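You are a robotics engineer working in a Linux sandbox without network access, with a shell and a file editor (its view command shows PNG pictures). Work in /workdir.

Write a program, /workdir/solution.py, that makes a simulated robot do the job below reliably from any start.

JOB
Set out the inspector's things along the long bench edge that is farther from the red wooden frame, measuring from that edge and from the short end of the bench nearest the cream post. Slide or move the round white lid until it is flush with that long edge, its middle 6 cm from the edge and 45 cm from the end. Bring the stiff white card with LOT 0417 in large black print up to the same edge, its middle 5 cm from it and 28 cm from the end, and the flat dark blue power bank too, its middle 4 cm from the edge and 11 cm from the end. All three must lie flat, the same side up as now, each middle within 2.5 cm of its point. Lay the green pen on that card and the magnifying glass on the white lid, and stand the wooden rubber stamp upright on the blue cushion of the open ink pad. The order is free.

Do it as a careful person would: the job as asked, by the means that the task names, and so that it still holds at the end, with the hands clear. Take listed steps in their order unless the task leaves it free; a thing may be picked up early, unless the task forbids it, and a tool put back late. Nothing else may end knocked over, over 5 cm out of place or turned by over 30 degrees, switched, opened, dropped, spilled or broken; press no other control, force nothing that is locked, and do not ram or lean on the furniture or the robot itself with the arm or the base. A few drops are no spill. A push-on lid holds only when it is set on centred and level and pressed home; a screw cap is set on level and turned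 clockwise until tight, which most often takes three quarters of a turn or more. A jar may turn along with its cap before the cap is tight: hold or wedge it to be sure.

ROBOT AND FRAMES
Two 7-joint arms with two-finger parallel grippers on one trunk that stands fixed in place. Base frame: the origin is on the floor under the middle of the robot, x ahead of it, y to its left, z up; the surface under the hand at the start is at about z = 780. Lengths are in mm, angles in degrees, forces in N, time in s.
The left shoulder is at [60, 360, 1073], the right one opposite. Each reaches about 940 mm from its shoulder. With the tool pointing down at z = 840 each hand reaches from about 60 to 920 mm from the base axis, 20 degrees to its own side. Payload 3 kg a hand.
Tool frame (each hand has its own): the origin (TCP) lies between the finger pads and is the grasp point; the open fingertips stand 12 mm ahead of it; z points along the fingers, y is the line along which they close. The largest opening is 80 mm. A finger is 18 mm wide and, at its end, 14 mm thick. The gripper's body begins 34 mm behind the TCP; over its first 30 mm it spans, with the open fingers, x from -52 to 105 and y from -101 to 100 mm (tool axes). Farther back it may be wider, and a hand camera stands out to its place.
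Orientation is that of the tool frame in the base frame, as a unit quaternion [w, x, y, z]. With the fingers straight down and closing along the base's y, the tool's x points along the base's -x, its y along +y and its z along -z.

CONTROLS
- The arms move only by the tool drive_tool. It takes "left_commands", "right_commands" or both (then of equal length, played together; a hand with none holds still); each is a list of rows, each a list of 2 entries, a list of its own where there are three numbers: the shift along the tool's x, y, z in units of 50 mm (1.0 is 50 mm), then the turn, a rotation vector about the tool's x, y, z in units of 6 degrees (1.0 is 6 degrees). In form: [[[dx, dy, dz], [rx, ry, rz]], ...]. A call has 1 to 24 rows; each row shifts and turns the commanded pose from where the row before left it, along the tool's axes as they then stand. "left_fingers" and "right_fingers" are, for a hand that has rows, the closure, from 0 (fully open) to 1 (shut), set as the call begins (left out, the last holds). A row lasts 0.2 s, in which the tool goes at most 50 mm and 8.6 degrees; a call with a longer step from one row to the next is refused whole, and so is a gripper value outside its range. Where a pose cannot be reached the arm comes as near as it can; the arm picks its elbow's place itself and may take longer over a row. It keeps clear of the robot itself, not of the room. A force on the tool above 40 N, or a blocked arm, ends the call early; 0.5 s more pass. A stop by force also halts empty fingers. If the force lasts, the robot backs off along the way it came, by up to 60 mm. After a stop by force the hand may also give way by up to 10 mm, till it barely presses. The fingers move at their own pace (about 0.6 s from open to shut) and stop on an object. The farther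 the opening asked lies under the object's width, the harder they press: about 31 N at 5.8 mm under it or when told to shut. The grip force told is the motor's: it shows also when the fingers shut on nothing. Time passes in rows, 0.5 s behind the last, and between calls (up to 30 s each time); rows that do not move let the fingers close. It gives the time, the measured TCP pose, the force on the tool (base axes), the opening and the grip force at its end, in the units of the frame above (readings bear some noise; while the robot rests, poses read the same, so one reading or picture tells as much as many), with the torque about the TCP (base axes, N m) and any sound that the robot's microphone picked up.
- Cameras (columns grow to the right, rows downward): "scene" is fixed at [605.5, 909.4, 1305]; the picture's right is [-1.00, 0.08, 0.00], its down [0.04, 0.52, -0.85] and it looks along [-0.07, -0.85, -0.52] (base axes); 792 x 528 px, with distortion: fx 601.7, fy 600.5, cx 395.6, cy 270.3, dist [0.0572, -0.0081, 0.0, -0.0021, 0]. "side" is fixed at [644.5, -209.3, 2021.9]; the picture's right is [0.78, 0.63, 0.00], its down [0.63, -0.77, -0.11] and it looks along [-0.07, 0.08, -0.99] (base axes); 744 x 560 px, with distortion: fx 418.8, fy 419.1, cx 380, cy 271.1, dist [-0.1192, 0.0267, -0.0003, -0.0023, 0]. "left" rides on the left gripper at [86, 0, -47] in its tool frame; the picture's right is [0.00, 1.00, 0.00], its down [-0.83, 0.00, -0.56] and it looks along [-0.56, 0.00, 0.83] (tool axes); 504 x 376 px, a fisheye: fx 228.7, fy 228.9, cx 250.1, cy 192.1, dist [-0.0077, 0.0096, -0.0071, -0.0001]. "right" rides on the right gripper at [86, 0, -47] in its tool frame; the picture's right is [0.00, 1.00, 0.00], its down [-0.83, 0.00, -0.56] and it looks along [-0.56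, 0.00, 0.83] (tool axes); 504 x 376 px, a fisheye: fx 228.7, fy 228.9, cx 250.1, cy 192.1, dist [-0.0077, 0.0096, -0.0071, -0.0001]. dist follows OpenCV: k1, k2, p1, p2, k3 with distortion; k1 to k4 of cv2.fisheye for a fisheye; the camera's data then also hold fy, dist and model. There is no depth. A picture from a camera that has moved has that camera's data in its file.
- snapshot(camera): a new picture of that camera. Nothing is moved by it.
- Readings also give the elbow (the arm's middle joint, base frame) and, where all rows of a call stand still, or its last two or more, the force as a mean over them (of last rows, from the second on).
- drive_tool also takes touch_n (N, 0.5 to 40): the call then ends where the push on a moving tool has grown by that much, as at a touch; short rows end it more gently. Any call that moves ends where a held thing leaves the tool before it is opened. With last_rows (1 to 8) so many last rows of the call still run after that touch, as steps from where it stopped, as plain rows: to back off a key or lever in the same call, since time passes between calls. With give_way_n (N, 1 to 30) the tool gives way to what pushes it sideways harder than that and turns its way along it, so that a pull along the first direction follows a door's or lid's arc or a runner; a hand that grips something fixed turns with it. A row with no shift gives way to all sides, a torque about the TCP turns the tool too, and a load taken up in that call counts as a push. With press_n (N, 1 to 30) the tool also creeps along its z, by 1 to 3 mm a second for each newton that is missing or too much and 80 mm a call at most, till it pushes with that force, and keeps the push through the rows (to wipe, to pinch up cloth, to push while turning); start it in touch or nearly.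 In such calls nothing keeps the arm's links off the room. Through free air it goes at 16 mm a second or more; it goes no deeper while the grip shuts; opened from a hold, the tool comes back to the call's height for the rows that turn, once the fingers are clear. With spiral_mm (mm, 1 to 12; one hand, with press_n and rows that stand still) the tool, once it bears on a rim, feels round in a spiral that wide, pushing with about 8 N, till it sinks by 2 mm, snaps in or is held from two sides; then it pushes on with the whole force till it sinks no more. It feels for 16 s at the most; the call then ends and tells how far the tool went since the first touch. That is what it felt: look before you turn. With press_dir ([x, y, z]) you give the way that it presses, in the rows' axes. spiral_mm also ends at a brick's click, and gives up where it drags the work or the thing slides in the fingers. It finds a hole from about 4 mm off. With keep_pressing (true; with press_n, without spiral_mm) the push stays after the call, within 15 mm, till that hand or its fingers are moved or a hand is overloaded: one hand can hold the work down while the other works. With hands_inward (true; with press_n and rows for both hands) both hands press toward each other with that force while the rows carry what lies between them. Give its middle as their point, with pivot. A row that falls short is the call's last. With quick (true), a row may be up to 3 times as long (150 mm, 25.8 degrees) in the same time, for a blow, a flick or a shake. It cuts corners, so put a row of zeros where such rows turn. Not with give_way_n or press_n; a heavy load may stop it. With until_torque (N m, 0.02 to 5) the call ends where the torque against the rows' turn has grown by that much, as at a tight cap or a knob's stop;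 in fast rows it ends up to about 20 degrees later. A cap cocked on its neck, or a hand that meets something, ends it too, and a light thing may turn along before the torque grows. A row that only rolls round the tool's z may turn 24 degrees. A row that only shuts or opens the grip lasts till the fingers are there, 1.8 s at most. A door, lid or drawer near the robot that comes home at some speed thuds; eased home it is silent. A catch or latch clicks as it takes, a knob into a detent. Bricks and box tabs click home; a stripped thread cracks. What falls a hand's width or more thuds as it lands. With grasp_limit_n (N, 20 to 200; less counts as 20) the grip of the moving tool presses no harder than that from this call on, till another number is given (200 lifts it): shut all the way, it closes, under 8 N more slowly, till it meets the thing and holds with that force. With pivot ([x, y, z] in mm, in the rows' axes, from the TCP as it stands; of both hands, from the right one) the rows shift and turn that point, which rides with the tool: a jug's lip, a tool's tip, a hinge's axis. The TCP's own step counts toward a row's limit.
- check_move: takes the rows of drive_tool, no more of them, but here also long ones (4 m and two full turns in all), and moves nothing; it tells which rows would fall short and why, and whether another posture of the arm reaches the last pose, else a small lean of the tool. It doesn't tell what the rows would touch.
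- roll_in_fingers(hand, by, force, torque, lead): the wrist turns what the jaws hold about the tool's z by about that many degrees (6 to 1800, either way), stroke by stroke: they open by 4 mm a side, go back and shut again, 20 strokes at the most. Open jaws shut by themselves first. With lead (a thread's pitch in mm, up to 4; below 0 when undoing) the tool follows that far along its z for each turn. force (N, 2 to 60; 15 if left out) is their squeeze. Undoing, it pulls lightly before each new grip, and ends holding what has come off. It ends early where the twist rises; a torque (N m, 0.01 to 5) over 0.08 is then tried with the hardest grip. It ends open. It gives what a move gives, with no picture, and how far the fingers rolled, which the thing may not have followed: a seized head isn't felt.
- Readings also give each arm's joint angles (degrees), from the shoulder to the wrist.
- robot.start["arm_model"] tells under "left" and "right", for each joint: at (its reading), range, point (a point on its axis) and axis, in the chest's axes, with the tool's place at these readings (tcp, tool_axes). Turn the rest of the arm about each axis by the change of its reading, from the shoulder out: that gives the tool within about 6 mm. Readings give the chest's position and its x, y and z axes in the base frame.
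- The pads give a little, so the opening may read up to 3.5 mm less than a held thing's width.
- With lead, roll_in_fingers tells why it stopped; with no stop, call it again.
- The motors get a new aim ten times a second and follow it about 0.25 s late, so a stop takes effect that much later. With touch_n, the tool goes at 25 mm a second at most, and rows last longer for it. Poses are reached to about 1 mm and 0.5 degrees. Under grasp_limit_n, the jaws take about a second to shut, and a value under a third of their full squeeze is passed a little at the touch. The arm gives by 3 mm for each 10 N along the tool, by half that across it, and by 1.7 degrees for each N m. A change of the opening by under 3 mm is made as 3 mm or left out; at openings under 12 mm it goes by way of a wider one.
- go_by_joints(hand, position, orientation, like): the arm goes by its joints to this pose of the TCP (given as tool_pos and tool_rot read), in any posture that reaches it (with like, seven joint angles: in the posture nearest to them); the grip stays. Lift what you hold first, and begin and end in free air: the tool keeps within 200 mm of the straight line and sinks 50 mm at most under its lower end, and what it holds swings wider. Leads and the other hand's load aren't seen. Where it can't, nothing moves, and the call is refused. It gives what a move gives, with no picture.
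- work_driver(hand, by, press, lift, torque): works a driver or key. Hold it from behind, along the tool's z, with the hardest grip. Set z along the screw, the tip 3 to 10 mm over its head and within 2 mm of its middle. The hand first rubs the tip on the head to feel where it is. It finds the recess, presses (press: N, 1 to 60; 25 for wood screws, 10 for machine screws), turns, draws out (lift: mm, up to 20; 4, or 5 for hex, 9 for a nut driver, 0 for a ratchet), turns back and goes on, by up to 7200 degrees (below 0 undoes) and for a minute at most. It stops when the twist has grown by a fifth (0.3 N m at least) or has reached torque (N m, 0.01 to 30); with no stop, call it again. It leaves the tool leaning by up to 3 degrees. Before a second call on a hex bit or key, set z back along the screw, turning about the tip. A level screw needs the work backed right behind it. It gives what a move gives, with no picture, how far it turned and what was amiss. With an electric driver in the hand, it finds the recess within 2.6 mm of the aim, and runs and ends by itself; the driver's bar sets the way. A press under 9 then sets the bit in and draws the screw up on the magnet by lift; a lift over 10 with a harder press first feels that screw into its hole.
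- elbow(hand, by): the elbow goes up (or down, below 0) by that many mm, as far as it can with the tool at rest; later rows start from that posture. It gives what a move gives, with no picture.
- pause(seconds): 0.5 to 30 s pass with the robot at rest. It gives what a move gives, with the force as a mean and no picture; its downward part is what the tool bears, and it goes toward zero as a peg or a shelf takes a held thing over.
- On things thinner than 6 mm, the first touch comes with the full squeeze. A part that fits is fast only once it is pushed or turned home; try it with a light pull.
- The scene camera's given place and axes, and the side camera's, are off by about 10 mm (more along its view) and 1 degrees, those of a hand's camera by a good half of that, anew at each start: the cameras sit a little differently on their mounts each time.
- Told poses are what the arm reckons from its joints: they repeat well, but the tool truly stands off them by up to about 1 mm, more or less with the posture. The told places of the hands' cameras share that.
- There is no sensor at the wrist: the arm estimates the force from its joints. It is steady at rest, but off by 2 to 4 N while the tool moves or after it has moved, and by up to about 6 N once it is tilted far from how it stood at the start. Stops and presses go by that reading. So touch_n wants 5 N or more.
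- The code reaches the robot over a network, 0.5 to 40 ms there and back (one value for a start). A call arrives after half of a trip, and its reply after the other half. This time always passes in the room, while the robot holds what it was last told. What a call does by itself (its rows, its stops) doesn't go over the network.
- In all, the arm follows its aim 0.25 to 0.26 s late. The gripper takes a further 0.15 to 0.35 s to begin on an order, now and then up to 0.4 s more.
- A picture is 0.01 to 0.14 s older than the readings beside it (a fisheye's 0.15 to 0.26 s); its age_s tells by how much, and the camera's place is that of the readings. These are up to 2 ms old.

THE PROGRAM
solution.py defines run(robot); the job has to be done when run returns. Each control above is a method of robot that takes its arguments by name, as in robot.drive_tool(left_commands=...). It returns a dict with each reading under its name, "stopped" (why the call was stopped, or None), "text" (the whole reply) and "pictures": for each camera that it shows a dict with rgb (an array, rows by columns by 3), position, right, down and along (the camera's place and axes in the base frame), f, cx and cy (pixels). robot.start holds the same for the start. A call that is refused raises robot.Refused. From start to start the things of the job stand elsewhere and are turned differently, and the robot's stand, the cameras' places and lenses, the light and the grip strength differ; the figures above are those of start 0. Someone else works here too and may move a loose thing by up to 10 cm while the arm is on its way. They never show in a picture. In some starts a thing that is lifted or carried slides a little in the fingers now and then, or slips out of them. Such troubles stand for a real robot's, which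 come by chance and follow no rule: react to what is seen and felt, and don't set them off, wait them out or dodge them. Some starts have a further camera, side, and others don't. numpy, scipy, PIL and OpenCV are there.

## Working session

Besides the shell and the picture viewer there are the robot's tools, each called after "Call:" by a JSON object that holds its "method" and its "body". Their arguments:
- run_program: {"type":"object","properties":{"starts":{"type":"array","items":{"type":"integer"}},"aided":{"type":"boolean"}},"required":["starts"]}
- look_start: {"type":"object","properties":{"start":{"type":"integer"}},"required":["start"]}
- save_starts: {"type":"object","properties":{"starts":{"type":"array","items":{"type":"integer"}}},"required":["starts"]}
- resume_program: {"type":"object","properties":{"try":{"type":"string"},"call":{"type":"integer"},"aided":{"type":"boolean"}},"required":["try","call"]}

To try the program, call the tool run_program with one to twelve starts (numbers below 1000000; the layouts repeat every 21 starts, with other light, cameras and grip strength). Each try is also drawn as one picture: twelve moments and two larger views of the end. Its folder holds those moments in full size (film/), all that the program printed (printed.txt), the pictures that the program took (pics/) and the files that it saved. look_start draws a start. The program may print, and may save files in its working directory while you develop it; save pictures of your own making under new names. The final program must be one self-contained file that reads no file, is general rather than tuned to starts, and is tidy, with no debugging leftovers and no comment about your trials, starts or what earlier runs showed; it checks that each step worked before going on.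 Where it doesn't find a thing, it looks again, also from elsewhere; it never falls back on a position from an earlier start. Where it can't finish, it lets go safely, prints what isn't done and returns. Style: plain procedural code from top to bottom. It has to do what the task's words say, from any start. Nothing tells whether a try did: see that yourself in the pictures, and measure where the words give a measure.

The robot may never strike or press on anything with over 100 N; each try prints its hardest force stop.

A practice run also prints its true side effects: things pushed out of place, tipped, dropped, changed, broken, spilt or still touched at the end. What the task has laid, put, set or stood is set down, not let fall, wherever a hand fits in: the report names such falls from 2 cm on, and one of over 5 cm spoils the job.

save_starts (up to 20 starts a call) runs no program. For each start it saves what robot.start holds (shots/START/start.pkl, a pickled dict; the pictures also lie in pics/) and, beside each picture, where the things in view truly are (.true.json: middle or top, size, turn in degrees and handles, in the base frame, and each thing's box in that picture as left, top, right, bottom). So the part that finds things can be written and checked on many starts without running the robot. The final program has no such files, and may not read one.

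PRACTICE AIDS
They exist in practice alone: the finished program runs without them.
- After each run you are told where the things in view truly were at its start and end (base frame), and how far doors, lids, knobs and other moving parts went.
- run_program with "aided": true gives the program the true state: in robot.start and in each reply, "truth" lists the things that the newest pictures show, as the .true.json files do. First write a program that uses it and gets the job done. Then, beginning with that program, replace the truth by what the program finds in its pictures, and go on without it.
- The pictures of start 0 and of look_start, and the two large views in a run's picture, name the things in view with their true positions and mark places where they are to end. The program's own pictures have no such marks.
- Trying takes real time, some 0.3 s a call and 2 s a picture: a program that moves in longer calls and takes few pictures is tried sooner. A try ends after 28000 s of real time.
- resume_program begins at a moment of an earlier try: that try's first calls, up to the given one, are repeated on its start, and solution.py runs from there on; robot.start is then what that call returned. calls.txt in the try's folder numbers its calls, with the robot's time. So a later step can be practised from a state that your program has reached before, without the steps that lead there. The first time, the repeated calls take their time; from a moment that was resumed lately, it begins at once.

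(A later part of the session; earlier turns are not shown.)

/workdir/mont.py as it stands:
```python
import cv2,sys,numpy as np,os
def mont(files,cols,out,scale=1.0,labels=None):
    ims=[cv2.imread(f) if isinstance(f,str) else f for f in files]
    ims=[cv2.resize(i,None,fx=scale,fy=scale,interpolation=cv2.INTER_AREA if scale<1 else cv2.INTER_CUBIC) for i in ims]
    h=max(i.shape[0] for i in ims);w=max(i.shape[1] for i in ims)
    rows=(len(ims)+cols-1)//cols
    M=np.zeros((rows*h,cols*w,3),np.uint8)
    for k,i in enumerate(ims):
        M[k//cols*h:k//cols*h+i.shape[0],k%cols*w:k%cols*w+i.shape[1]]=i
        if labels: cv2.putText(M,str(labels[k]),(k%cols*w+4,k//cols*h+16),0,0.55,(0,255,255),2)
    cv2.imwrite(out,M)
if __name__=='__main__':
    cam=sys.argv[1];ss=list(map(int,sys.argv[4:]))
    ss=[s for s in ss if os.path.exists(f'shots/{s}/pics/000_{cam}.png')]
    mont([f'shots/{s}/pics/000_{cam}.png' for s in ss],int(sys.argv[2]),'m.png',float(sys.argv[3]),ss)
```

View /workdir/m1.png

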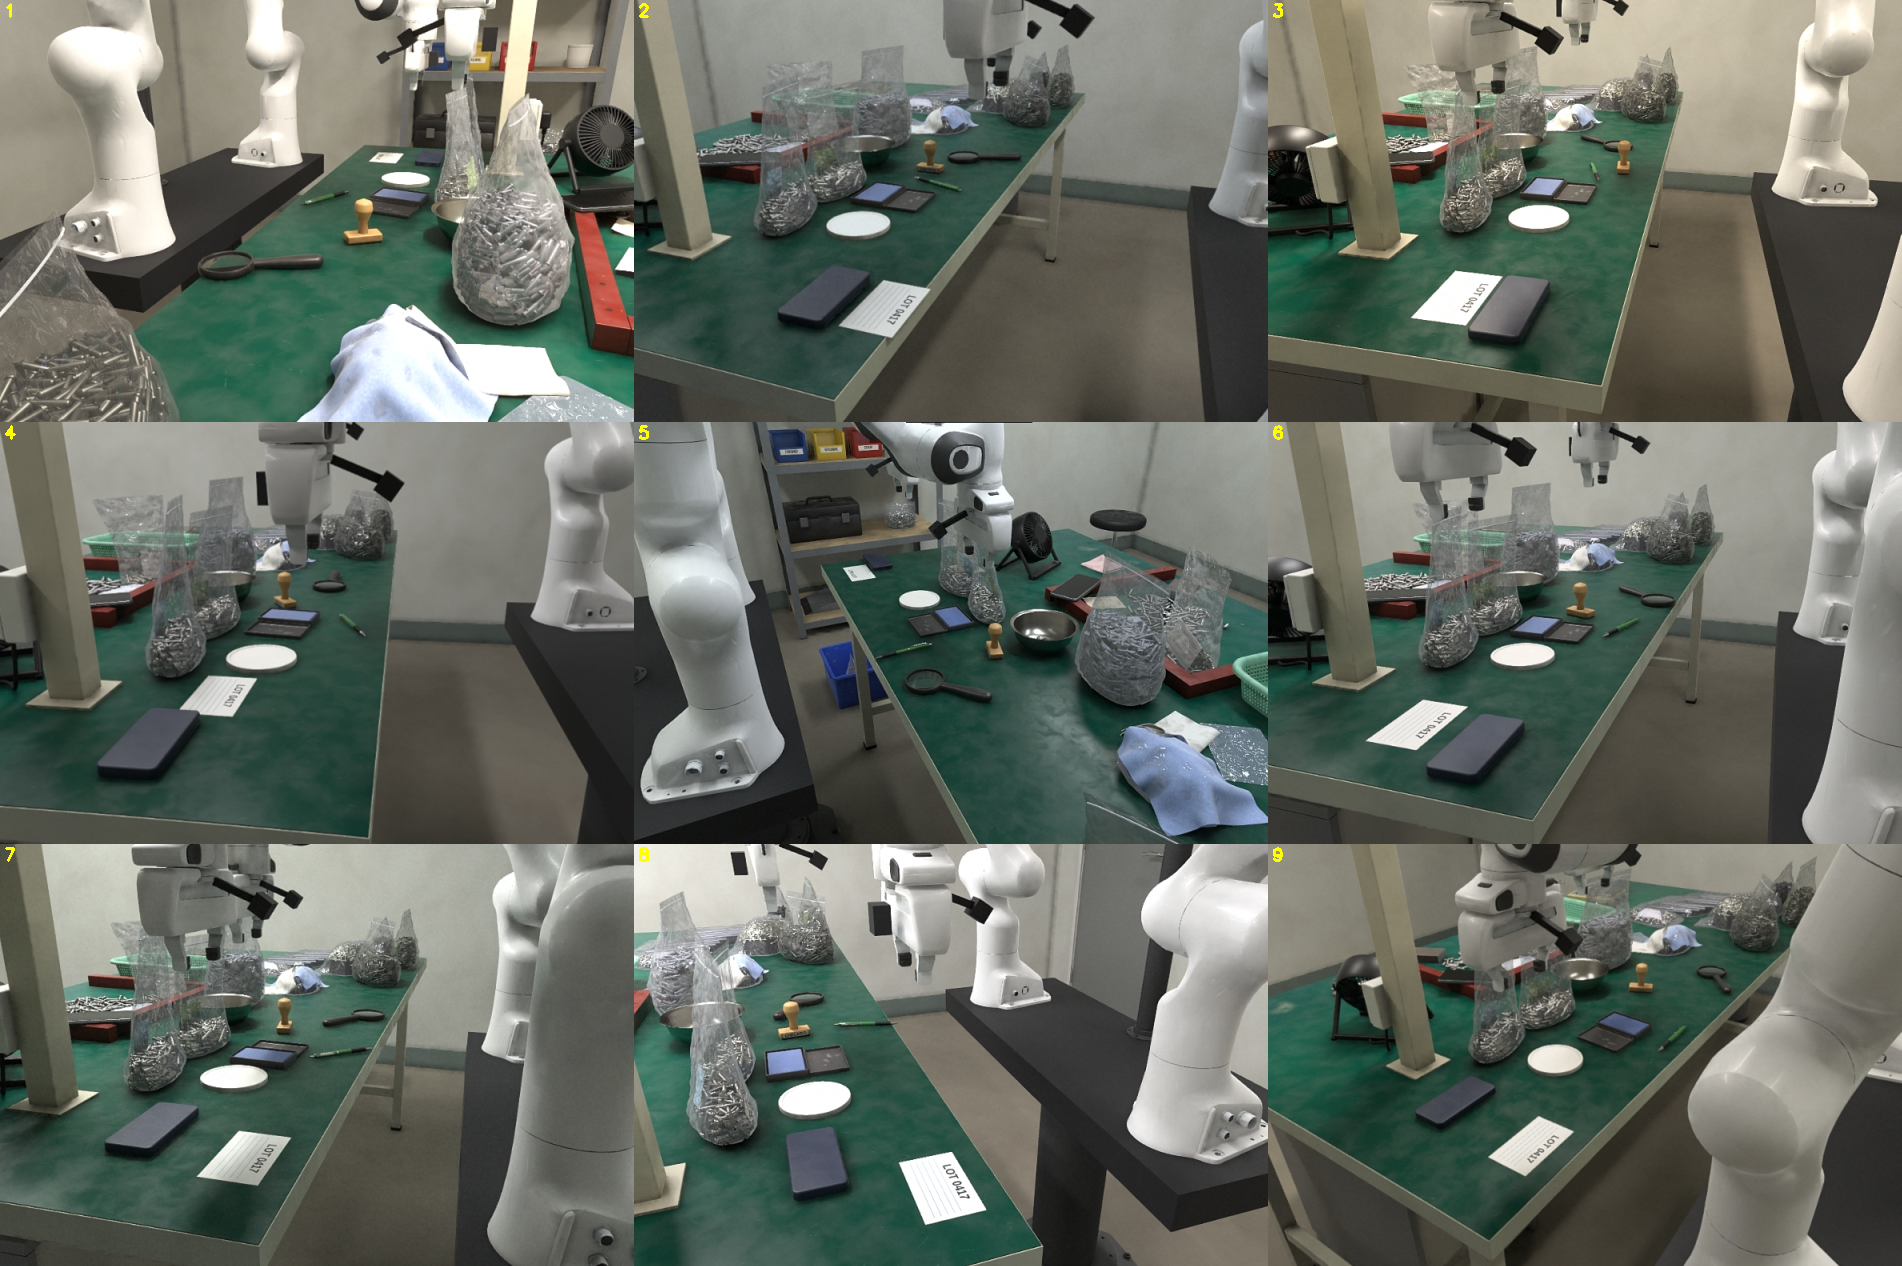

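View /workdir/m2.png

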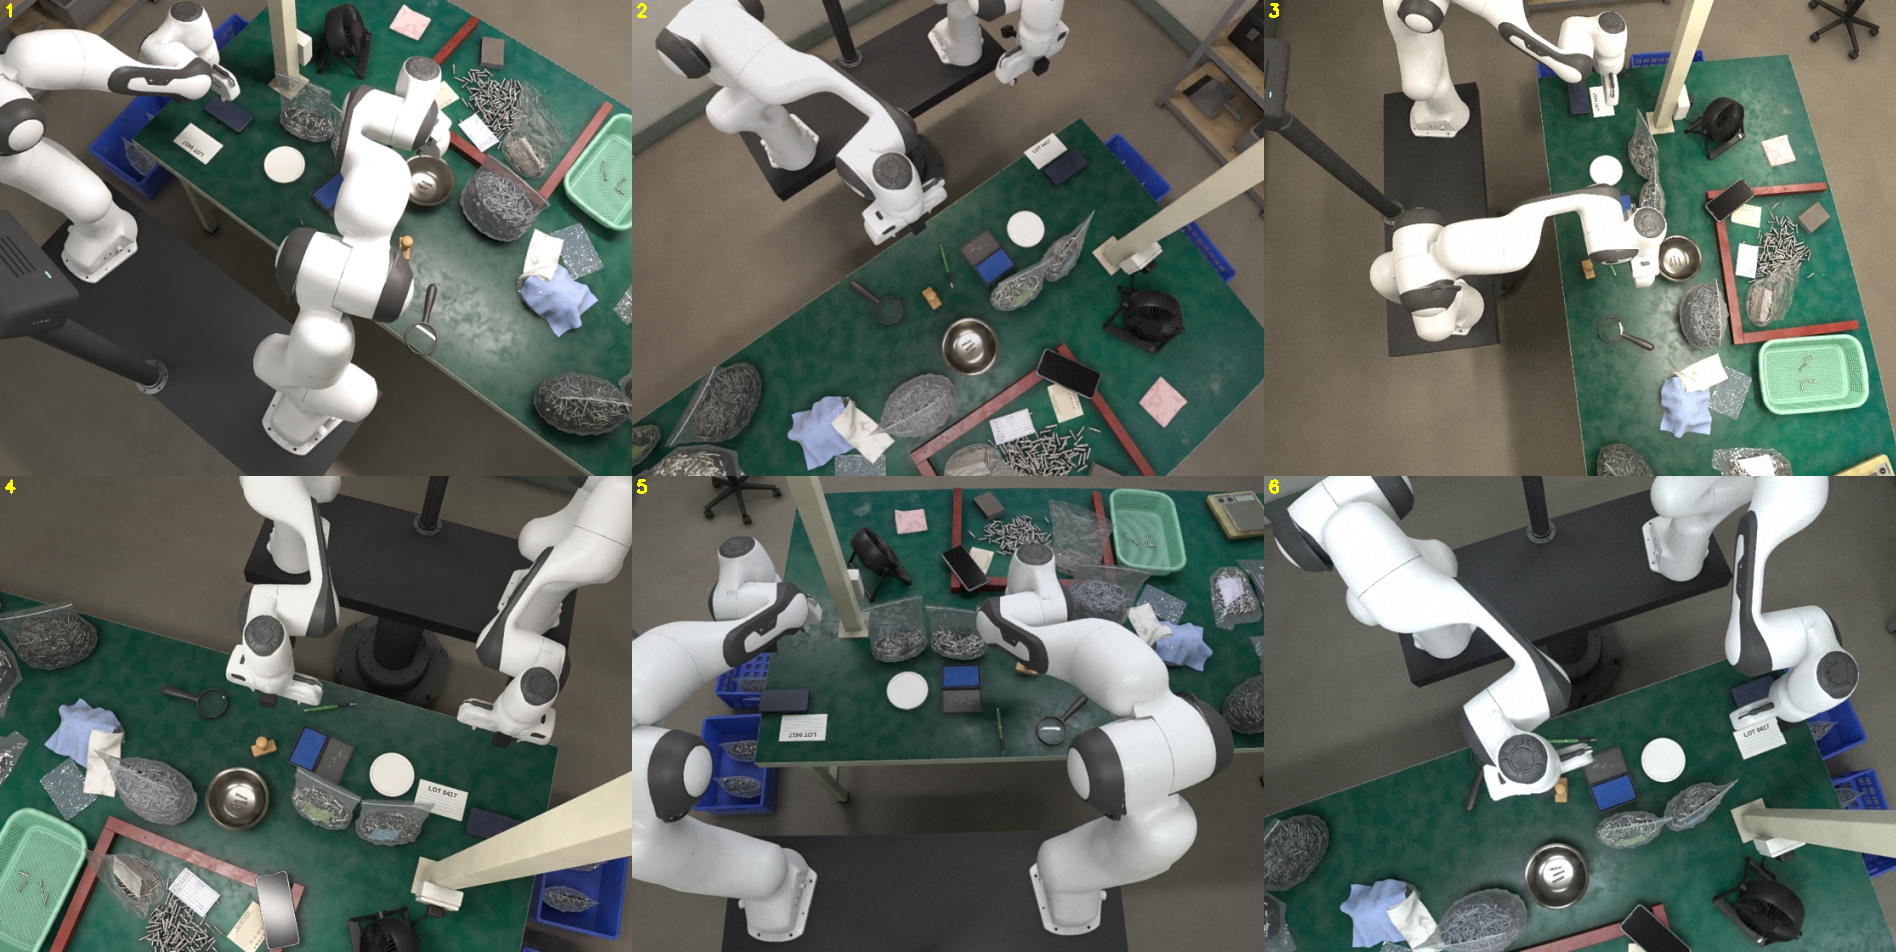

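View /workdir/m3.png

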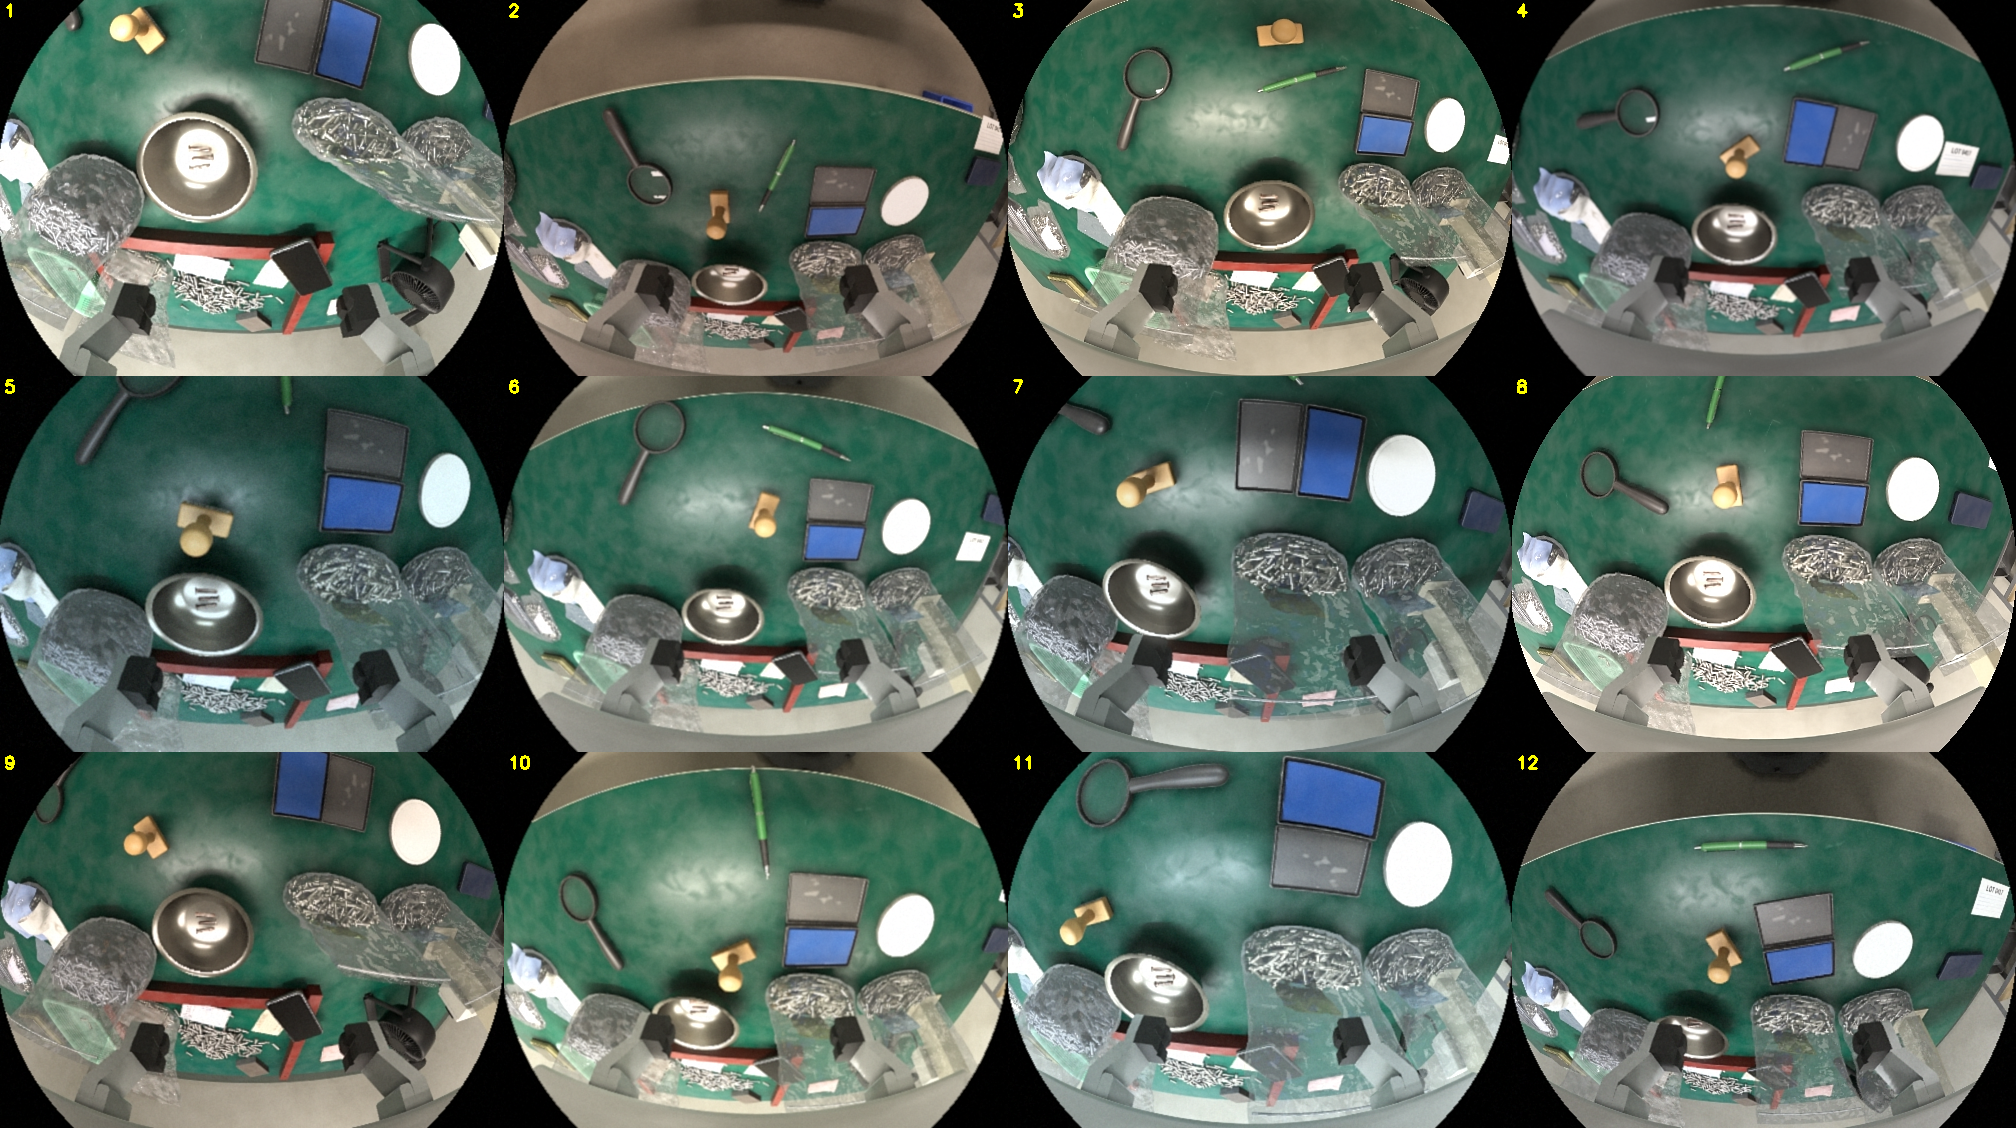

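```bash
cd /workdir; python3 - <<'E'
import cv2
from mont import mont
a=cv2.imread('shots/0/pics/000_scene.png')[0:280,320:600]
b=cv2.imread('shots/8/pics/000_scene.png')[0:280,100:480]
c=cv2.imread('shots/5/pics/000_scene.png')[0:280,240:520]
mont([a,b,c],3,'m.png',1.6)
E
cat > solution.py <<'E'
import numpy as np, pickle, time
from scipy.spatial.transform import Rotation as Rot
def rot(q): return Rot.from_quat([q[1],q[2],q[3],q[0]])
def down(yaw,tilt=0): return Rot.from_euler('z',yaw,degrees=True)*Rot.from_euler('y',180+tilt,degrees=True)
S={}
def rows(p0,r0,p1,r1,step=40):
    n=int(max(1,np.ceil(np.linalg.norm(p1-p0)/step),np.ceil(np.degrees((r0.inv()*r1).magnitude())/8)))
    w=(r0.inv()*r1).as_rotvec()/n; out=[]; r=r0
    for i in range(n):
        out.append([list(r.inv().apply((p1-p0)/n)/50),list(np.degrees(w)/6)]); r=r*Rot.from_rotvec(w)
    return out
def go(robot,h,p,r,**k):
    s=S['r']; t=time.time()
    R=rows(np.array(s[h+'_tool_pos']),rot(s[h+'_tool_rot']),np.array(p,float),r)
    S['r']=s=robot.drive_tool(**{h+'_commands':R},**k)
    print('go',h,p,len(R),'->',s[h+'_tool_pos'],s[h+'_tool_rot'],s[h+'_force'],s['stopped'],s['time'],list(s['pictures']),round(time.time()-t,2))
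    return s
def run(robot):
    S['r']=robot.start
    s=go(robot,'left',[600,300,1050],down(0)); print(s['text']); print(s.keys())
    t=time.time(); s=robot.snapshot(camera='left'); print(s['text'],s.keys(),time.time()-t)
    print(robot.check_move(left_commands=[[[0,-12,0],[0,0,0]],[[-5,0,0],[0,0,0]]]))
    s=go(robot,'left',[750,90,870],down(0))
    s=go(robot,'left',[750,90,870],down(0))
    s=go(robot,'left',[750,90,830],down(0),left_fingers=0.5)
    s=go(robot,'left',[750,90,790],down(0),touch_n=6); print(s['text'])
    s=go(robot,'left',[750,90,900],down(0))
    s=go(robot,'left',[650,262,830],down(0))
    s=go(robot,'left',[650,262,780],down(0),touch_n=6); print(s['text'])
    s=go(robot,'left',[650,262,900],down(0))
    s=go(robot,'left',[780,408,870],down(0))
    s=go(robot,'right',[620,-119,860],down(0))
    s=go(robot,'right',[660,-377,860],down(0))
    s=go(robot,'right',[700,-305,880],down(0))
    s=go(robot,'right',[700,-305,950],down(0))
    s=go(robot,'right',[760,-60,880],down(0))
E
```

```text
(no output)
```

View /workdir/m.png

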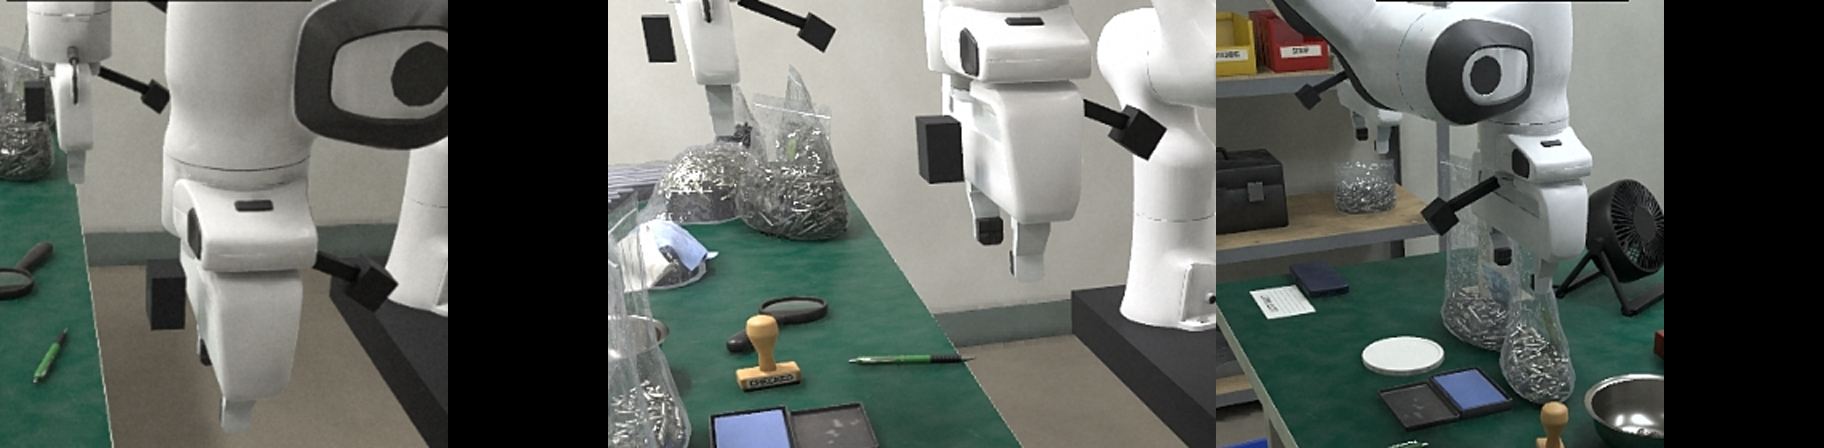

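Call:
{"method": "run_program", "body": {"starts": [0], "aided": true}}

```text
start 0: the program ran to its end; ended at 26 s after 17 calls; force stops 0; side effects: none; picture: runs/003_start0/film.png
truly, at the start (base frame, mm): lid middle [750.0, 90.0, 785.0], turned 90.0 degrees; bare bench strip top [680.0, -120.0, 780.0], turned 90.0 degrees; inspection card middle [650.0, 262.0, 780.0], turned 90.0 degrees; power bank middle [792.0, 408.0, 787.0], turned 90.0 degrees; pen middle [605.0, -119.0, 785.0], turned -107.0 degrees; magnifying glass middle [644.0, -377.0, 789.0], turned 65.0 degrees; rubber stamp middle [780.0, -305.0, 819.0], turned -44.0 degrees; ink pad top [786.0, -60.0, 794.0], turned 90.0 degrees; ink pad middle [750.0, -60.0, 788.0], turned 90.0 degrees; green-slip bag middle [885.0, -53.0, 895.0], turned 90.0 degrees; steel bowl middle [930.0, -260.0, 809.0], turned 90.0 degrees; rejected pin middle [930.0, -258.0, 788.0], turned -85.0 degrees; rejected pin middle [944.0, -263.0, 788.0], turned 98.0 degrees
truly, at the end (base frame, mm): lid middle [750.0, 90.0, 785.0], turned 90.0 degrees; bare bench strip top [680.0, -120.0, 780.0], turned 90.0 degrees; inspection card middle [650.0, 262.0, 780.0], turned 90.0 degrees; power bank middle [792.0, 408.0, 787.0], turned 90.0 degrees; pen middle [605.0, -119.0, 785.0], turned -107.0 degrees; magnifying glass middle [644.0, -377.0, 789.0], turned 65.0 degrees; rubber stamp middle [780.0, -305.0, 819.0], turned -44.0 degrees; ink pad top [786.0, -60.0, 794.0], turned 90.0 degrees; ink pad middle [750.0, -60.0, 788.0], turned 90.0 degrees; green-slip bag middle [885.0, -53.0, 895.0], turned 90.0 degrees; blue-slip bag middle [885.0, 111.0, 910.0], turned 90.0 degrees; steel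 bowl middle [930.0, -260.0, 809.0], turned 90.0 degrees; rejected pin middle [930.0, -258.0, 788.0], turned -85.0 degrees; rejected pin middle [944.0, -263.0, 788.0], turned 98.0 degrees; black desk fan plug middle [1044.0, 255.0, 915.0], turned 90.0 degrees; black desk fan cord middle [1075.0, 253.0, 813.0]
ow a turn about the tool's z of: [250.0, -110.0]
chest position: [0.0, -0.0, 1073.2]
chest axes: [[1.0, 0.0, 0.0], [0.0, 1.0, 0.0], [0.0, 0.0, 1.0]]
stopped in row 2 (left hand): the force on the tool changed by as much as was asked; the commanded pose now lies on the row's line, as far along as the tool got
go left [750, 90, 900] 3 -> [749.7, 90.8, 899.5] [0.001, 0.0, 1.0, -0.001] [1.5, 1.3, -0.5] None 10.3 [] 1.12
go left [650, 262, 830] 6 -> [650.0, 261.1, 830.6] [0.003, 0.001, 1.0, -0.002] [0.3, 1.0, 2.3] None 12.0 [] 1.64
go left [650, 262, 780] 2 -> [650.6, 262.8, 793.0] [-0.004, 0.001, 1.0, 0.0] [0.0, 1.4, 2.5] stopped in row 2 (left hand): the force on the tool changed by as much as was asked; the commanded pose now lies on the row's line, as far along as the tool got 14.4 [] 2.9
time: 14.4
left_tool_pos: [650.6, 262.8, 793.0]
left_tool_rot: [-0.004, 0.001, 1.0, 0.0]
left_force: [0.0, 1.4, 2.5]
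left_moment: [-0.18, 0.05, 0.07]
left_finger_gap: 40.0
left_grip_force: 0.0
left_joint angles: [4.5, 34.1, 4.7, 115.3, -5.0, 31.2, 12.6]
left_elbow: [303.9, 334.2, 1287.9]
right_tool_pos: [570.7, -203.2, 988.6]
right_tool_rot: [0.0, 0.0, 1.0, 0.0]
right_force: [1.9, -0.3, -0.3]
right_moment: [0.09, 0.01, -0.12]
right_finger_gap: 80.0
right_grip_force: 0.1
right_joint angles: [12.4, 3.4, 4.7, 127.3, -0.3, 49.2, 17.3]
right_elbow: [157.0, -332.0, 1382.9]
left joints allow a turn about the tool's z of: [250.0, -140.0]
chest position: [0.0, -0.0, 1073.2]
chest axes: [[1.0, 0.0, 0.0], [0.0, 1.0, 0.0], [0.0, 0.0, 1.0]]
stopped in row 2 (left hand): the force on the tool changed by as much as was asked; the commanded pose now lies on the row's line, as far along as the tool got
go left [650, 262, 900] 3 -> [649.3, 261.0, 899.8] [0.0, 0.001, 1.0, 0.003] [0.6, 1.3, 0.8] None 15.7 [] 1.08
go left [780, 408, 870] 5 -> [779.8, 407.7, 871.2] [0.002, -0.003, 1.0, 0.001] [-0.5, 1.8, 0.3] None 18.0 [] 1.81
go right [620, -119, 860] 5 -> [620.1, -119.2, 859.9] [0.0, 0.0, 1.0, 0.0] [0.7, -1.8, -0.2] None 19.6 [] 2.94
go right [660, -377, 860] 7 -> [660.3, -376.2, 860.0] [0.0, -0.001, 1.0, 0.002] [0.3, 0.3, -1.0] None 21.6 [] 2.79
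go right [700, -305, 880] 3 -> [699.9, -305.3, 879.8] [-0.001, 0.0, 1.0, -0.001] [-1.0, 0.2, -0.6] None 22.8 [] 0.97
go right [700, -305, 950] 2 -> [699.8, -304.9, 949.6] [0.002, 0.001, 1.0, -0.001] [0.8, -1.2, -1.1] None 23.7 [] 0.76
go right [760, -60, 880] 7 -> [759.9, -60.5, 880.9] [0.001, 0.002, 1.0, -0.002] [-0.3, -1.4, -0.9] None 25.6 [] 2.31
```

```bash
cd /workdir; ls runs/003_start0 runs/003_start0/pics; head -c 4500 runs/003_start0/printed.txt; cat runs/003_start0/calls.txt | cut -c1-150 | head -5
```

```text
runs/003_start0:
calls.txt
film
film.png
pics
printed.txt
solution.py

runs/003_start0/pics:
000_left.json
000_left.png
000_right.json
000_right.png
000_scene.json
000_scene.png
000_side.json
000_side.png
002_left.json
002_left.png
go left [600, 300, 1050] 4 -> [600.0, 300.0, 1050.5] [-0.001, 0.001, 1.0, 0.001] [-0.7, 0.6, -0.6] None 1.4 [] 1.94
time: 1.4
left_tool_pos: [600.0, 300.0, 1050.5]
left_tool_rot: [-0.001, 0.001, 1.0, 0.001]
left_force: [-0.7, 0.6, -0.6]
left_moment: [-0.26, -0.09, -0.11]
left_finger_gap: 80.0
left_grip_force: 0.1
left_joint angles: [2.1, 0.6, 4.3, 121.0, -0.1, 58.6, 6.3]
left_elbow: [145.0, 350.9, 1387.9]
right_tool_pos: [570.3, -203.3, 988.8]
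right_tool_rot: [0.001, 0.0, 1.0, 0.0]
right_force: [1.0, -1.1, -0.4]
right_moment: [0.15, -0.04, -0.13]
right_finger_gap: 80.0
right_grip_force: 0.0
right_joint angles: [12.4, 3.4, 4.7, 127.4, -0.4, 49.2, 17.3]
right_elbow: [157.0, -332.0, 1384.0]
left joints allow a turn about the tool's z of: [210.0, -110.0]
chest position: [-0.2, -0.0, 1073.2]
chest axes: [[1.0, 0.0, 0.0002], [0.0, 1.0, 0.0], [-0.0002, 0.0, 1.0]]
dict_keys(['stopped', 'text', 'time', 'left_tool_pos', 'left_tool_rot', 'left_force', 'left_moment', 'left_finger_gap', 'left_grip_force', 'left_joint angles', 'left_elbow', 'right_tool_pos', 'right_tool_rot', 'right_force', 'right_moment', 'right_finger_gap', 'right_grip_force', 'right_joint angles', 'right_elbow', "left joints allow a turn about the tool's z of", 'chest position', 'chest axes', 'truth', 'pictures'])
taken dict_keys(['stopped', 'text', 'taken', 'truth', 'pictures']) 1.484499454498291
{'stopped': None, 'text': 'left hand would fall short: row 1, 2 (row 1: the arm would meet the other arm; short by 239.0 mm and 0.0 degrees; no clear posture reaches the last pose from here)', 'left hand would fall short': 'row 1, 2 (row 1: the arm would meet the other arm; short by 239.0 mm and 0.0 degrees; no clear posture reaches the last pose from here)', 'truth': [{'name': 'lid', 'centre': [750.0, 90.0, 785.0], 'size': [116.0, 116.0, 10.0], 'yaw': 90.0, 'tilt': 0, 'foot_top_z': [780.0, 789.0]}, {'name': 'bare bench strip', 'top': [680.0, -120.0, 780.0], 'size': [1180.0, 250.0], 'yaw': 90.0}, {'name': 'inspection card', 'centre': [650.0, 262.0, 780.0], 'size': [127.0, 76.0, 1.0], 'yaw': 90.0, 'tilt': 0, 'foot_top_z': [780.0, 781.0]}, {'name': 'power bank', 'centre': [792.0, 408.0, 787.0], 'size': [140.0, 68.0, 15.0], 'yaw': 90.0, 'tilt': 0, 'foot_top_z': [780.0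, 795.0]}, {'name': 'pen', 'centre': [605.0, -119.0, 785.0], 'size': [142.0, 12.0, 10.0], 'yaw': -107.0, 'tilt': 0, 'foot_top_z': [780.0, 790.0]}, {'name': 'magnifying glass', 'centre': [644.0, -377.0, 789.0], 'size': [190.0, 83.0, 18.0], 'yaw': 65.0, 'tilt': 0, 'foot_top_z': [780.0, 798.0], 'handles': [[623.0, -420.0, 789.0]]}, {'name': 'rubber stamp', 'centre': [780.0, -305.0, 819.0], 'size': [62.0, 31.0, 78.0], 'yaw': -44.0, 'tilt': 0, 'foot_top_z': [780.0, 858.0], 'handles': [[780.0, -305.0, 841.0]]}, {'name': 'ink pad', 'top': [786.0, -60.0, 794.0], 'size': [96.0, 58.0], 'yaw': 90.0}, {'name': 'ink pad', 'centre': [750.0, -60.0, 788.0], 'size': [110.0, 144.0, 16.0], 'yaw': 90.0, 'tilt': 0, 'foot_top_z': [780.0, 796.0]}, {'name': 'green-slip bag', 'centre': [885.0, -53.0, 895.0], 'size': [164.0, 86.0, 230.0], 'yaw': 90.0, 'tilt': 0, 'foot_top_z': [780.0, 1010.0]}, {'name': 'blue-slip bag', 'centre': [885.0, 111.0, 910.0], 'size': [157.0, 90.0, 260.0], 'yaw': 90.0, 'tilt': 0, 'foot_top_z': [780.0, 1040.0]}, {'name': 'steel bowl', 'centre': [930.0, -260.0, 809.0], 'size': [158.0, 154.0, 58.0], 'yaw': 90.0, 'tilt': 0, 'foot_top_z': [780.0, 838.0]}, {'name': 'rejected pin', 'centre': [930.0, -258.0, 788.0], 'size': [32.0, 11.0, 11.0], 'yaw': -85.0, 'tilt': 4, 'foot_top_z': [782.0, 795.0]}, {'name': 'rejected pin', 'centre': [944.0, -263.0, 788.0], 'size': [32.0, 11.0, 11.0], 'yaw': 98.0, 'tilt': 4, 'foot_top_z': [782.0, 795.0]}], 'pictures': {}}
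go left [750, 90, 870] 8 -> [751.1, 91.3, 869.7] [0.0, 0.0, 1.0, 0.0] [0.8, 1.8, 0.3] None 4.3 [] 3.29
go left [750, 90, 870] 1 -> [749.8, 88.1, 869.6] [0.0, 0.001, 1.0, 0.0] [0.9, 2.5, 0.4] None 5.8 [] 1.56
go left [750, 90, 830] 1 -> [750.2, 90.5, 830.5] [0.0, 0.001, 1.0, 0.0] [0.3, 1.2, 1.1] None 7.0 [] 1.72
go left [750, 90, 790] 2 -> [749.9, 89.6, 801.7] [0.0, -0.004, 1.0, 0.0] [0.1, 0.0, 2.3] stopped in row 2 (left hand): the force on the tool changed by as much as was asked; the commanded pose now lies on the row's line, as far along as the tool got 9.2 [] 2.0
time: 9.2
left_tool_pos: [749.9, 89.6, 801.7]
left_tool_rot: [0.0, -0.004, 1.0, 0.0]
left_force: [0.1, 0.0, 2.3]
left_moment: [-0.07, 0.11, 0.15]
left_finger_gap: 40.0
left_grip_force: 0.0
left_joint ang1 1.4 s drive_tool
2 1.4 s snapshot
3 1.5 s check_move
4 4.3 s drive_tool
5 5.8 s drive_tool
```

```bash
cd /workdir; cat > explib.py <<'E'
import numpy as np, pickle, time
from scipy.spatial.transform import Rotation as Rot
def rot(q): return Rot.from_quat([q[1],q[2],q[3],q[0]])
def down(yaw,tilt=0): return Rot.from_euler('z',yaw,degrees=True)*Rot.from_euler('y',180+tilt,degrees=True)
S={}
def rows(p0,r0,p1,r1,step=40):
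    n=int(max(1,np.ceil(np.linalg.norm(p1-p0)/step),np.ceil(np.degrees((r0.inv()*r1).magnitude())/8)))
    w=(r0.inv()*r1).as_rotvec()/n; out=[]; r=r0
    for i in range(n):
        out.append([list(r.inv().apply((p1-p0)/n)/50),list(np.degrees(w)/6)]); r=r*Rot.from_rotvec(w)
    return out
def sync(h):
    s=S['r']; S[h]=(np.array(s[h+'_tool_pos']),rot(s[h+'_tool_rot']))
def init(robot):
    S['r']=robot.start; S['robot']=robot; sync('left'); sync('right')
def tr(s,name):
    for t in s.get('truth',[]):
        if t['name']==name and 'centre' in t: return t['centre'],t['yaw'],t['tilt']
def go(h,p=None,r=None,step=40,f=None,extra=0,w=None,**k):
    p=S[h][0] if p is None else np.array(p,float); r=S[h][1] if r is None else r
    R=rows(*S[h],p,r,step)+[[[0,0,0],[0,0,0]]]*extra
    if f is not None: k[h+'_fingers']=f
    S['r']=s=S['robot'].drive_tool(**{h+'_commands':R},**k)
    S[h]=(p,r)
    if s['stopped'] or 'press_n' in k: sync(h)
    print('go',h,p.round(),len(R),'->',s[h+'_tool_pos'],'F',s[h+'_force'],'M',s[h+'_moment'],'gap',s[h+'_finger_gap'],s[h+'_grip_force'],(s['stopped'] or '')[:60],s['time'],tr(s,w) if w else '')
    return s
def snap(h,w=None):
    s=S['robot'].snapshot(camera=h)
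    if w: print('   truth',w,tr(s,w))
    return s
E
cat explib.py > solution.py; cat >> solution.py <<'E'
def run(robot):
    init(robot)
    go('left',[740,90,850],down(0)); snap('left')
    go('left',[750,90,830],down(0),f=0.25)
    go('left',[750,90,790],touch_n=6)
    s=go('left',extra=2,press_n=8);print(s['text'][-400:])
    p=S['left'][0]
    s=go('left',[610,50,p[2]],step=12,press_n=8,w='lid');print(s['text'][-400:])
    go('left',[610,50,880]); snap('left','lid')
    go('left',[650,262,850]); snap('left')
    go('left',[650,262,780],touch_n=6)
    go('left',extra=2,press_n=8)
    p=S['left'][0]
    go('left',[600,220,p[2]],step=12,press_n=8,w='inspection card')
    go('left',[600,220,880]); snap('left','inspection card')
    go('left',[792,408,860]); snap('left')
    go('left',[792,408,790],touch_n=6)
    go('left',extra=2,press_n=10)
    p=S['left'][0]
    go('left',[692,408,p[2]],step=12,press_n=10,w='power bank')
    go('left',[692,408,880]); snap('left','power bank')
    go('right',[605,-119,850],down(-107+180)); snap('right')
    go('right',[644,-377,860],down(65)); snap('right')
    go('right',[644,-377,920],down(-44))
    go('right',[780,-305,920],down(-44)); snap('right')
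    go('right',[780,-305,845],down(-44)); snap('right')
    go('right',[780,-305,920],down(-44))
    go('right',[760,-60,900],down(0)); snap('right')
E
```

```text
(no output)
```

Call:
{"method": "run_program", "body": {"starts": [0], "aided": true}}

```text
start 0: the program ran to its end; ended at 43 s after 34 calls; force stops 0; side effects: none; picture: runs/004_start0/film.png
truly, at the start (base frame, mm): lid middle [750.0, 90.0, 785.0], turned 90.0 degrees; bare bench strip top [680.0, -120.0, 780.0], turned 90.0 degrees; inspection card middle [650.0, 262.0, 780.0], turned 90.0 degrees; power bank middle [792.0, 408.0, 787.0], turned 90.0 degrees; pen middle [605.0, -119.0, 785.0], turned -107.0 degrees; magnifying glass middle [644.0, -377.0, 789.0], turned 65.0 degrees; rubber stamp middle [780.0, -305.0, 819.0], turned -44.0 degrees; ink pad top [786.0, -60.0, 794.0], turned 90.0 degrees; ink pad middle [750.0, -60.0, 788.0], turned 90.0 degrees; green-slip bag middle [885.0, -53.0, 895.0], turned 90.0 degrees; steel bowl middle [930.0, -260.0, 809.0], turned 90.0 degrees; rejected pin middle [930.0, -258.0, 788.0], turned -85.0 degrees; rejected pin middle [944.0, -263.0, 788.0], turned 98.0 degrees
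truly, at the end (base frame, mm): lid middle [729.0, 84.0, 785.0], turned 90.0 degrees; bare bench strip top [680.0, -120.0, 780.0], turned 90.0 degrees; inspection card middle [636.0, 251.0, 780.0], turned 90.0 degrees; power bank middle [749.0, 401.0, 787.0], turned 77.0 degrees; pen middle [605.0, -119.0, 785.0], turned -107.0 degrees; magnifying glass middle [644.0, -377.0, 789.0], turned 65.0 degrees; rubber stamp middle [780.0, -305.0, 819.0], turned -44.0 degrees; ink pad top [786.0, -60.0, 794.0], turned 90.0 degrees; ink pad middle [750.0, -60.0, 788.0], turned 90.0 degrees; green-slip bag middle [885.0, -53.0, 895.0], turned 90.0 degrees; blue-slip bag middle [885.0, 111.0, 910.0], turned 90.0 degrees; steel bowl middle [930.0, -260.0, 809.0], turned 90.0 degrees; rejected pin middle [930.0, -258.0, 788.0], turned -85.0 degrees; rejected pin middle [944.0, -263.0, 788.0], turned 98.0 degrees; black desk fan plug middle [1044.0, 255.0, 915.0], turned 90.0 degrees; black phone middle [1151.0, -84.0, 811.0], turned 29.0 degrees
st position: [0.0, -0.0, 1073.2]
chest axes: [[1.0, 0.0, 0.0], [0.0, 1.0, 0.0], [0.0, 0.0, 1.0]]
go left [610.  50. 880.] 3 -> [610.5, 50.0, 880.1] F [-0.3, -0.9, -0.1] M [-0.06, 0.06, -0.08] gap 60.1 0.0  11.2 
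   truth lid ([729.0, 84.0, 785.0], 90.0, 0)
go left [650. 262. 850.] 6 -> [649.3, 262.0, 850.5] F [-0.4, 0.2, 1.4] M [-0.22, 0.06, 0.03] gap 60.1 0.1  13.0 
go left [650. 262. 780.] 2 -> [649.5, 262.2, 793.0] F [0.5, 1.1, 1.8] M [-0.23, 0.1, 0.09] gap 60.1 0.0 stopped in row 2 (left hand): the force on the tool changed  16.2 
go left [650. 262. 793.] 3 -> [649.6, 262.2, 792.9] F [-1.6, 1.5, 7.7] M [-0.23, 0.14, 0.08] gap 60.1 0.0  17.4 
go left [600. 220. 793.] 6 -> [601.2, 220.8, 792.8] F [3.8, 3.6, 6.0] M [-0.14, 0.34, 0.14] gap 59.7 0.1  19.1 ([636.0, 251.0, 780.0], 90.0, 0)
go left [600. 220. 880.] 3 -> [598.8, 219.2, 876.7] F [1.6, 0.6, 0.6] M [-0.22, 0.31, 0.01] gap 60.1 0.0  20.2 
   truth inspection card ([636.0, 251.0, 780.0], 90.0, 0)
go left [792. 408. 860.] 7 -> [790.7, 406.9, 857.0] F [1.5, 0.9, 1.0] M [-0.2, 0.32, -0.01] gap 60.1 0.1  22.2 
go left [792. 408. 790.] 2 -> [790.4, 407.3, 807.3] F [0.3, 1.6, 2.3] M [-0.32, 0.05, 0.12] gap 60.1 0.0 stopped in row 2 (left hand): the force on the tool changed  25.1 
go left [790. 407. 807.] 3 -> [790.4, 407.3, 807.3] F [-3.6, 1.7, 9.6] M [-0.36, 0.09, 0.08] gap 59.9 0.1  26.2 
go left [692. 408. 807.] 9 -> [692.1, 407.6, 799.0] F [0.9, 1.7, 1.3] M [-0.3, 0.15, 0.08] gap 60.1 0.0  28.5 ([749.0, 401.0, 787.0], 77.0, 0)
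go left [692. 408. 880.] 3 -> [692.7, 407.4, 881.5] F [1.5, -0.7, 0.8] M [0.0, 0.21, -0.04] gap 60.1 0.0  29.7 
   truth power bank ([749.0, 401.0, 787.0], 77.0, 0)
go right [ 605. -119.  850.] 10 -> [605.3, -118.8, 850.1] F [0.5, -2.4, 0.9] M [0.27, -0.12, 0.01] gap 80.0 0.1  32.2 
go right [ 644. -377.  860.] 7 -> [644.4, -376.5, 859.5] F [1.0, -0.8, -1.3] M [0.01, 0.05, 0.08] gap 80.0 0.1  34.2 
go right [ 644. -377.  920.] 14 -> [644.4, -376.0, 919.2] F [3.4, -1.1, -0.7] M [0.16, 0.26, 0.02] gap 80.0 0.1  37.5 
go right [ 780. -305.  920.] 4 -> [780.2, -304.5, 919.6] F [1.3, -1.0, 0.6] M [-0.02, 0.05, -0.02] gap 80.0 0.1  38.9 
go right [ 780. -305.  845.] 2 -> [780.7, -304.8, 844.4] F [1.8, -1.8, -0.5] M [0.05, 0.21, 0.02] gap 80.0 0.0  39.8 
go right [ 780. -305.  920.] 2 -> [780.4, -304.7, 919.0] F [2.1, -1.0, -1.3] M [0.19, 0.06, -0.06] gap 80.0 0.2  40.8 
go right [760. -60. 900.] 7 -> [760.6, -61.2, 899.1] F [1.1, 0.9, -0.5] M [-0.13, 0.09, -0.01] gap 80.0 0.0  43.4
```

```bash
cd /workdir; head -c 2500 runs/004_start0/printed.txt | grep -v -E '^(right|left|chest)'; python3 - <<'E'
from mont import mont
import glob
f=[x for x in sorted(glob.glob('runs/004_start0/pics/*.png')) if '/000_' not in x]
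mont(f,4,'m.png',1.0,[x[-14:] for x in f])
E
```

```text
go left [740.  90. 850.] 10 -> [740.2, 90.1, 849.8] F [1.2, 2.0, 0.9] M [-0.48, 0.31, 0.0] gap 80.0 0.1  2.6 
go left [750.  90. 830.] 1 -> [749.9, 90.0, 829.7] F [0.7, 2.2, 1.1] M [-0.42, 0.12, 0.08] gap 60.1 0.0  3.8 
go left [750.  90. 790.] 1 -> [750.1, 89.7, 801.6] F [1.1, 0.1, 1.0] M [-0.21, 0.17, 0.08] gap 60.1 0.0 stopped in row 1 (left hand): the force on the tool changed  5.9 
go left [750.  90. 802.] 3 -> [750.1, 89.8, 801.5] F [-2.5, 1.3, 8.1] M [-0.19, 0.21, 0.07] gap 60.1 0.1  7.0 
 -0.5, -0.1]
go left [610.  50. 802.] 13 -> [609.3, 49.7, 792.2] F [1.4, 1.9, 1.0] M [-0.41, 0.22, 0.02] gap 60.1 0.3  10.1 ([729.0, 84.0, 785.0], 90.0, 0)
ol_rot: [0.0, 0.0, 1.0, 0.0]
go left [610.  50. 880.] 3 -> [610.5, 50.0, 880.1] F [-0.3, -0.9, -0.1] M [-0.06, 0.06, -0.08] gap 60.1 0.0  11.2 
   truth lid ([729.0, 84.0, 785.0], 90.0, 0)
go left [650. 262. 850.] 6 -> [649.3, 262.0, 850.5] F [-0.4, 0.2, 1.4] M [-0.22, 0.06, 0.03] gap 60.1 0.1  13.0 
go left [650. 262. 780.] 2 -> [649.5, 262.2, 793.0] F [0.5, 1.1, 1.8] M [-0.23, 0.1, 0.09] gap 60.1 0.0 stopped in row 2 (left hand): the force on the tool changed  16.2 
go left [650. 262. 793.] 3 -> [649.6, 262.2, 792.9] F [-1.6, 1.5, 7.7] M [-0.23, 0.14, 0.08] gap 60.1 0.0  17.4 
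go left [600. 220. 793.] 6 -> [601.2, 220.8, 792.8] F [3.8, 3.6, 6.0] M [-0.14, 0.34, 0.14] gap 59.7 0.1  19.1 ([636.0, 251.0, 780.0], 90.0, 0)
go left [600. 220. 880.] 3 -> [598.8, 219.2, 876.7] F [1.6, 0.6, 0.6] M [-0.22, 0.31, 0.01] gap 60.1 0.0  20.2 
   truth inspection card ([636.0, 251.0, 780.0], 90.0, 0)
go left [792. 408. 860.] 7 -> [790.7, 406.9, 857.0] F [1.5, 0.9, 1.0] M [-0.2, 0.32, -0.01] gap 60.1 0.1  22.2 
go left [792. 408. 790.] 2 -> [790.4, 407.3, 807.3] F [0.3, 1.6, 2.3] M
```

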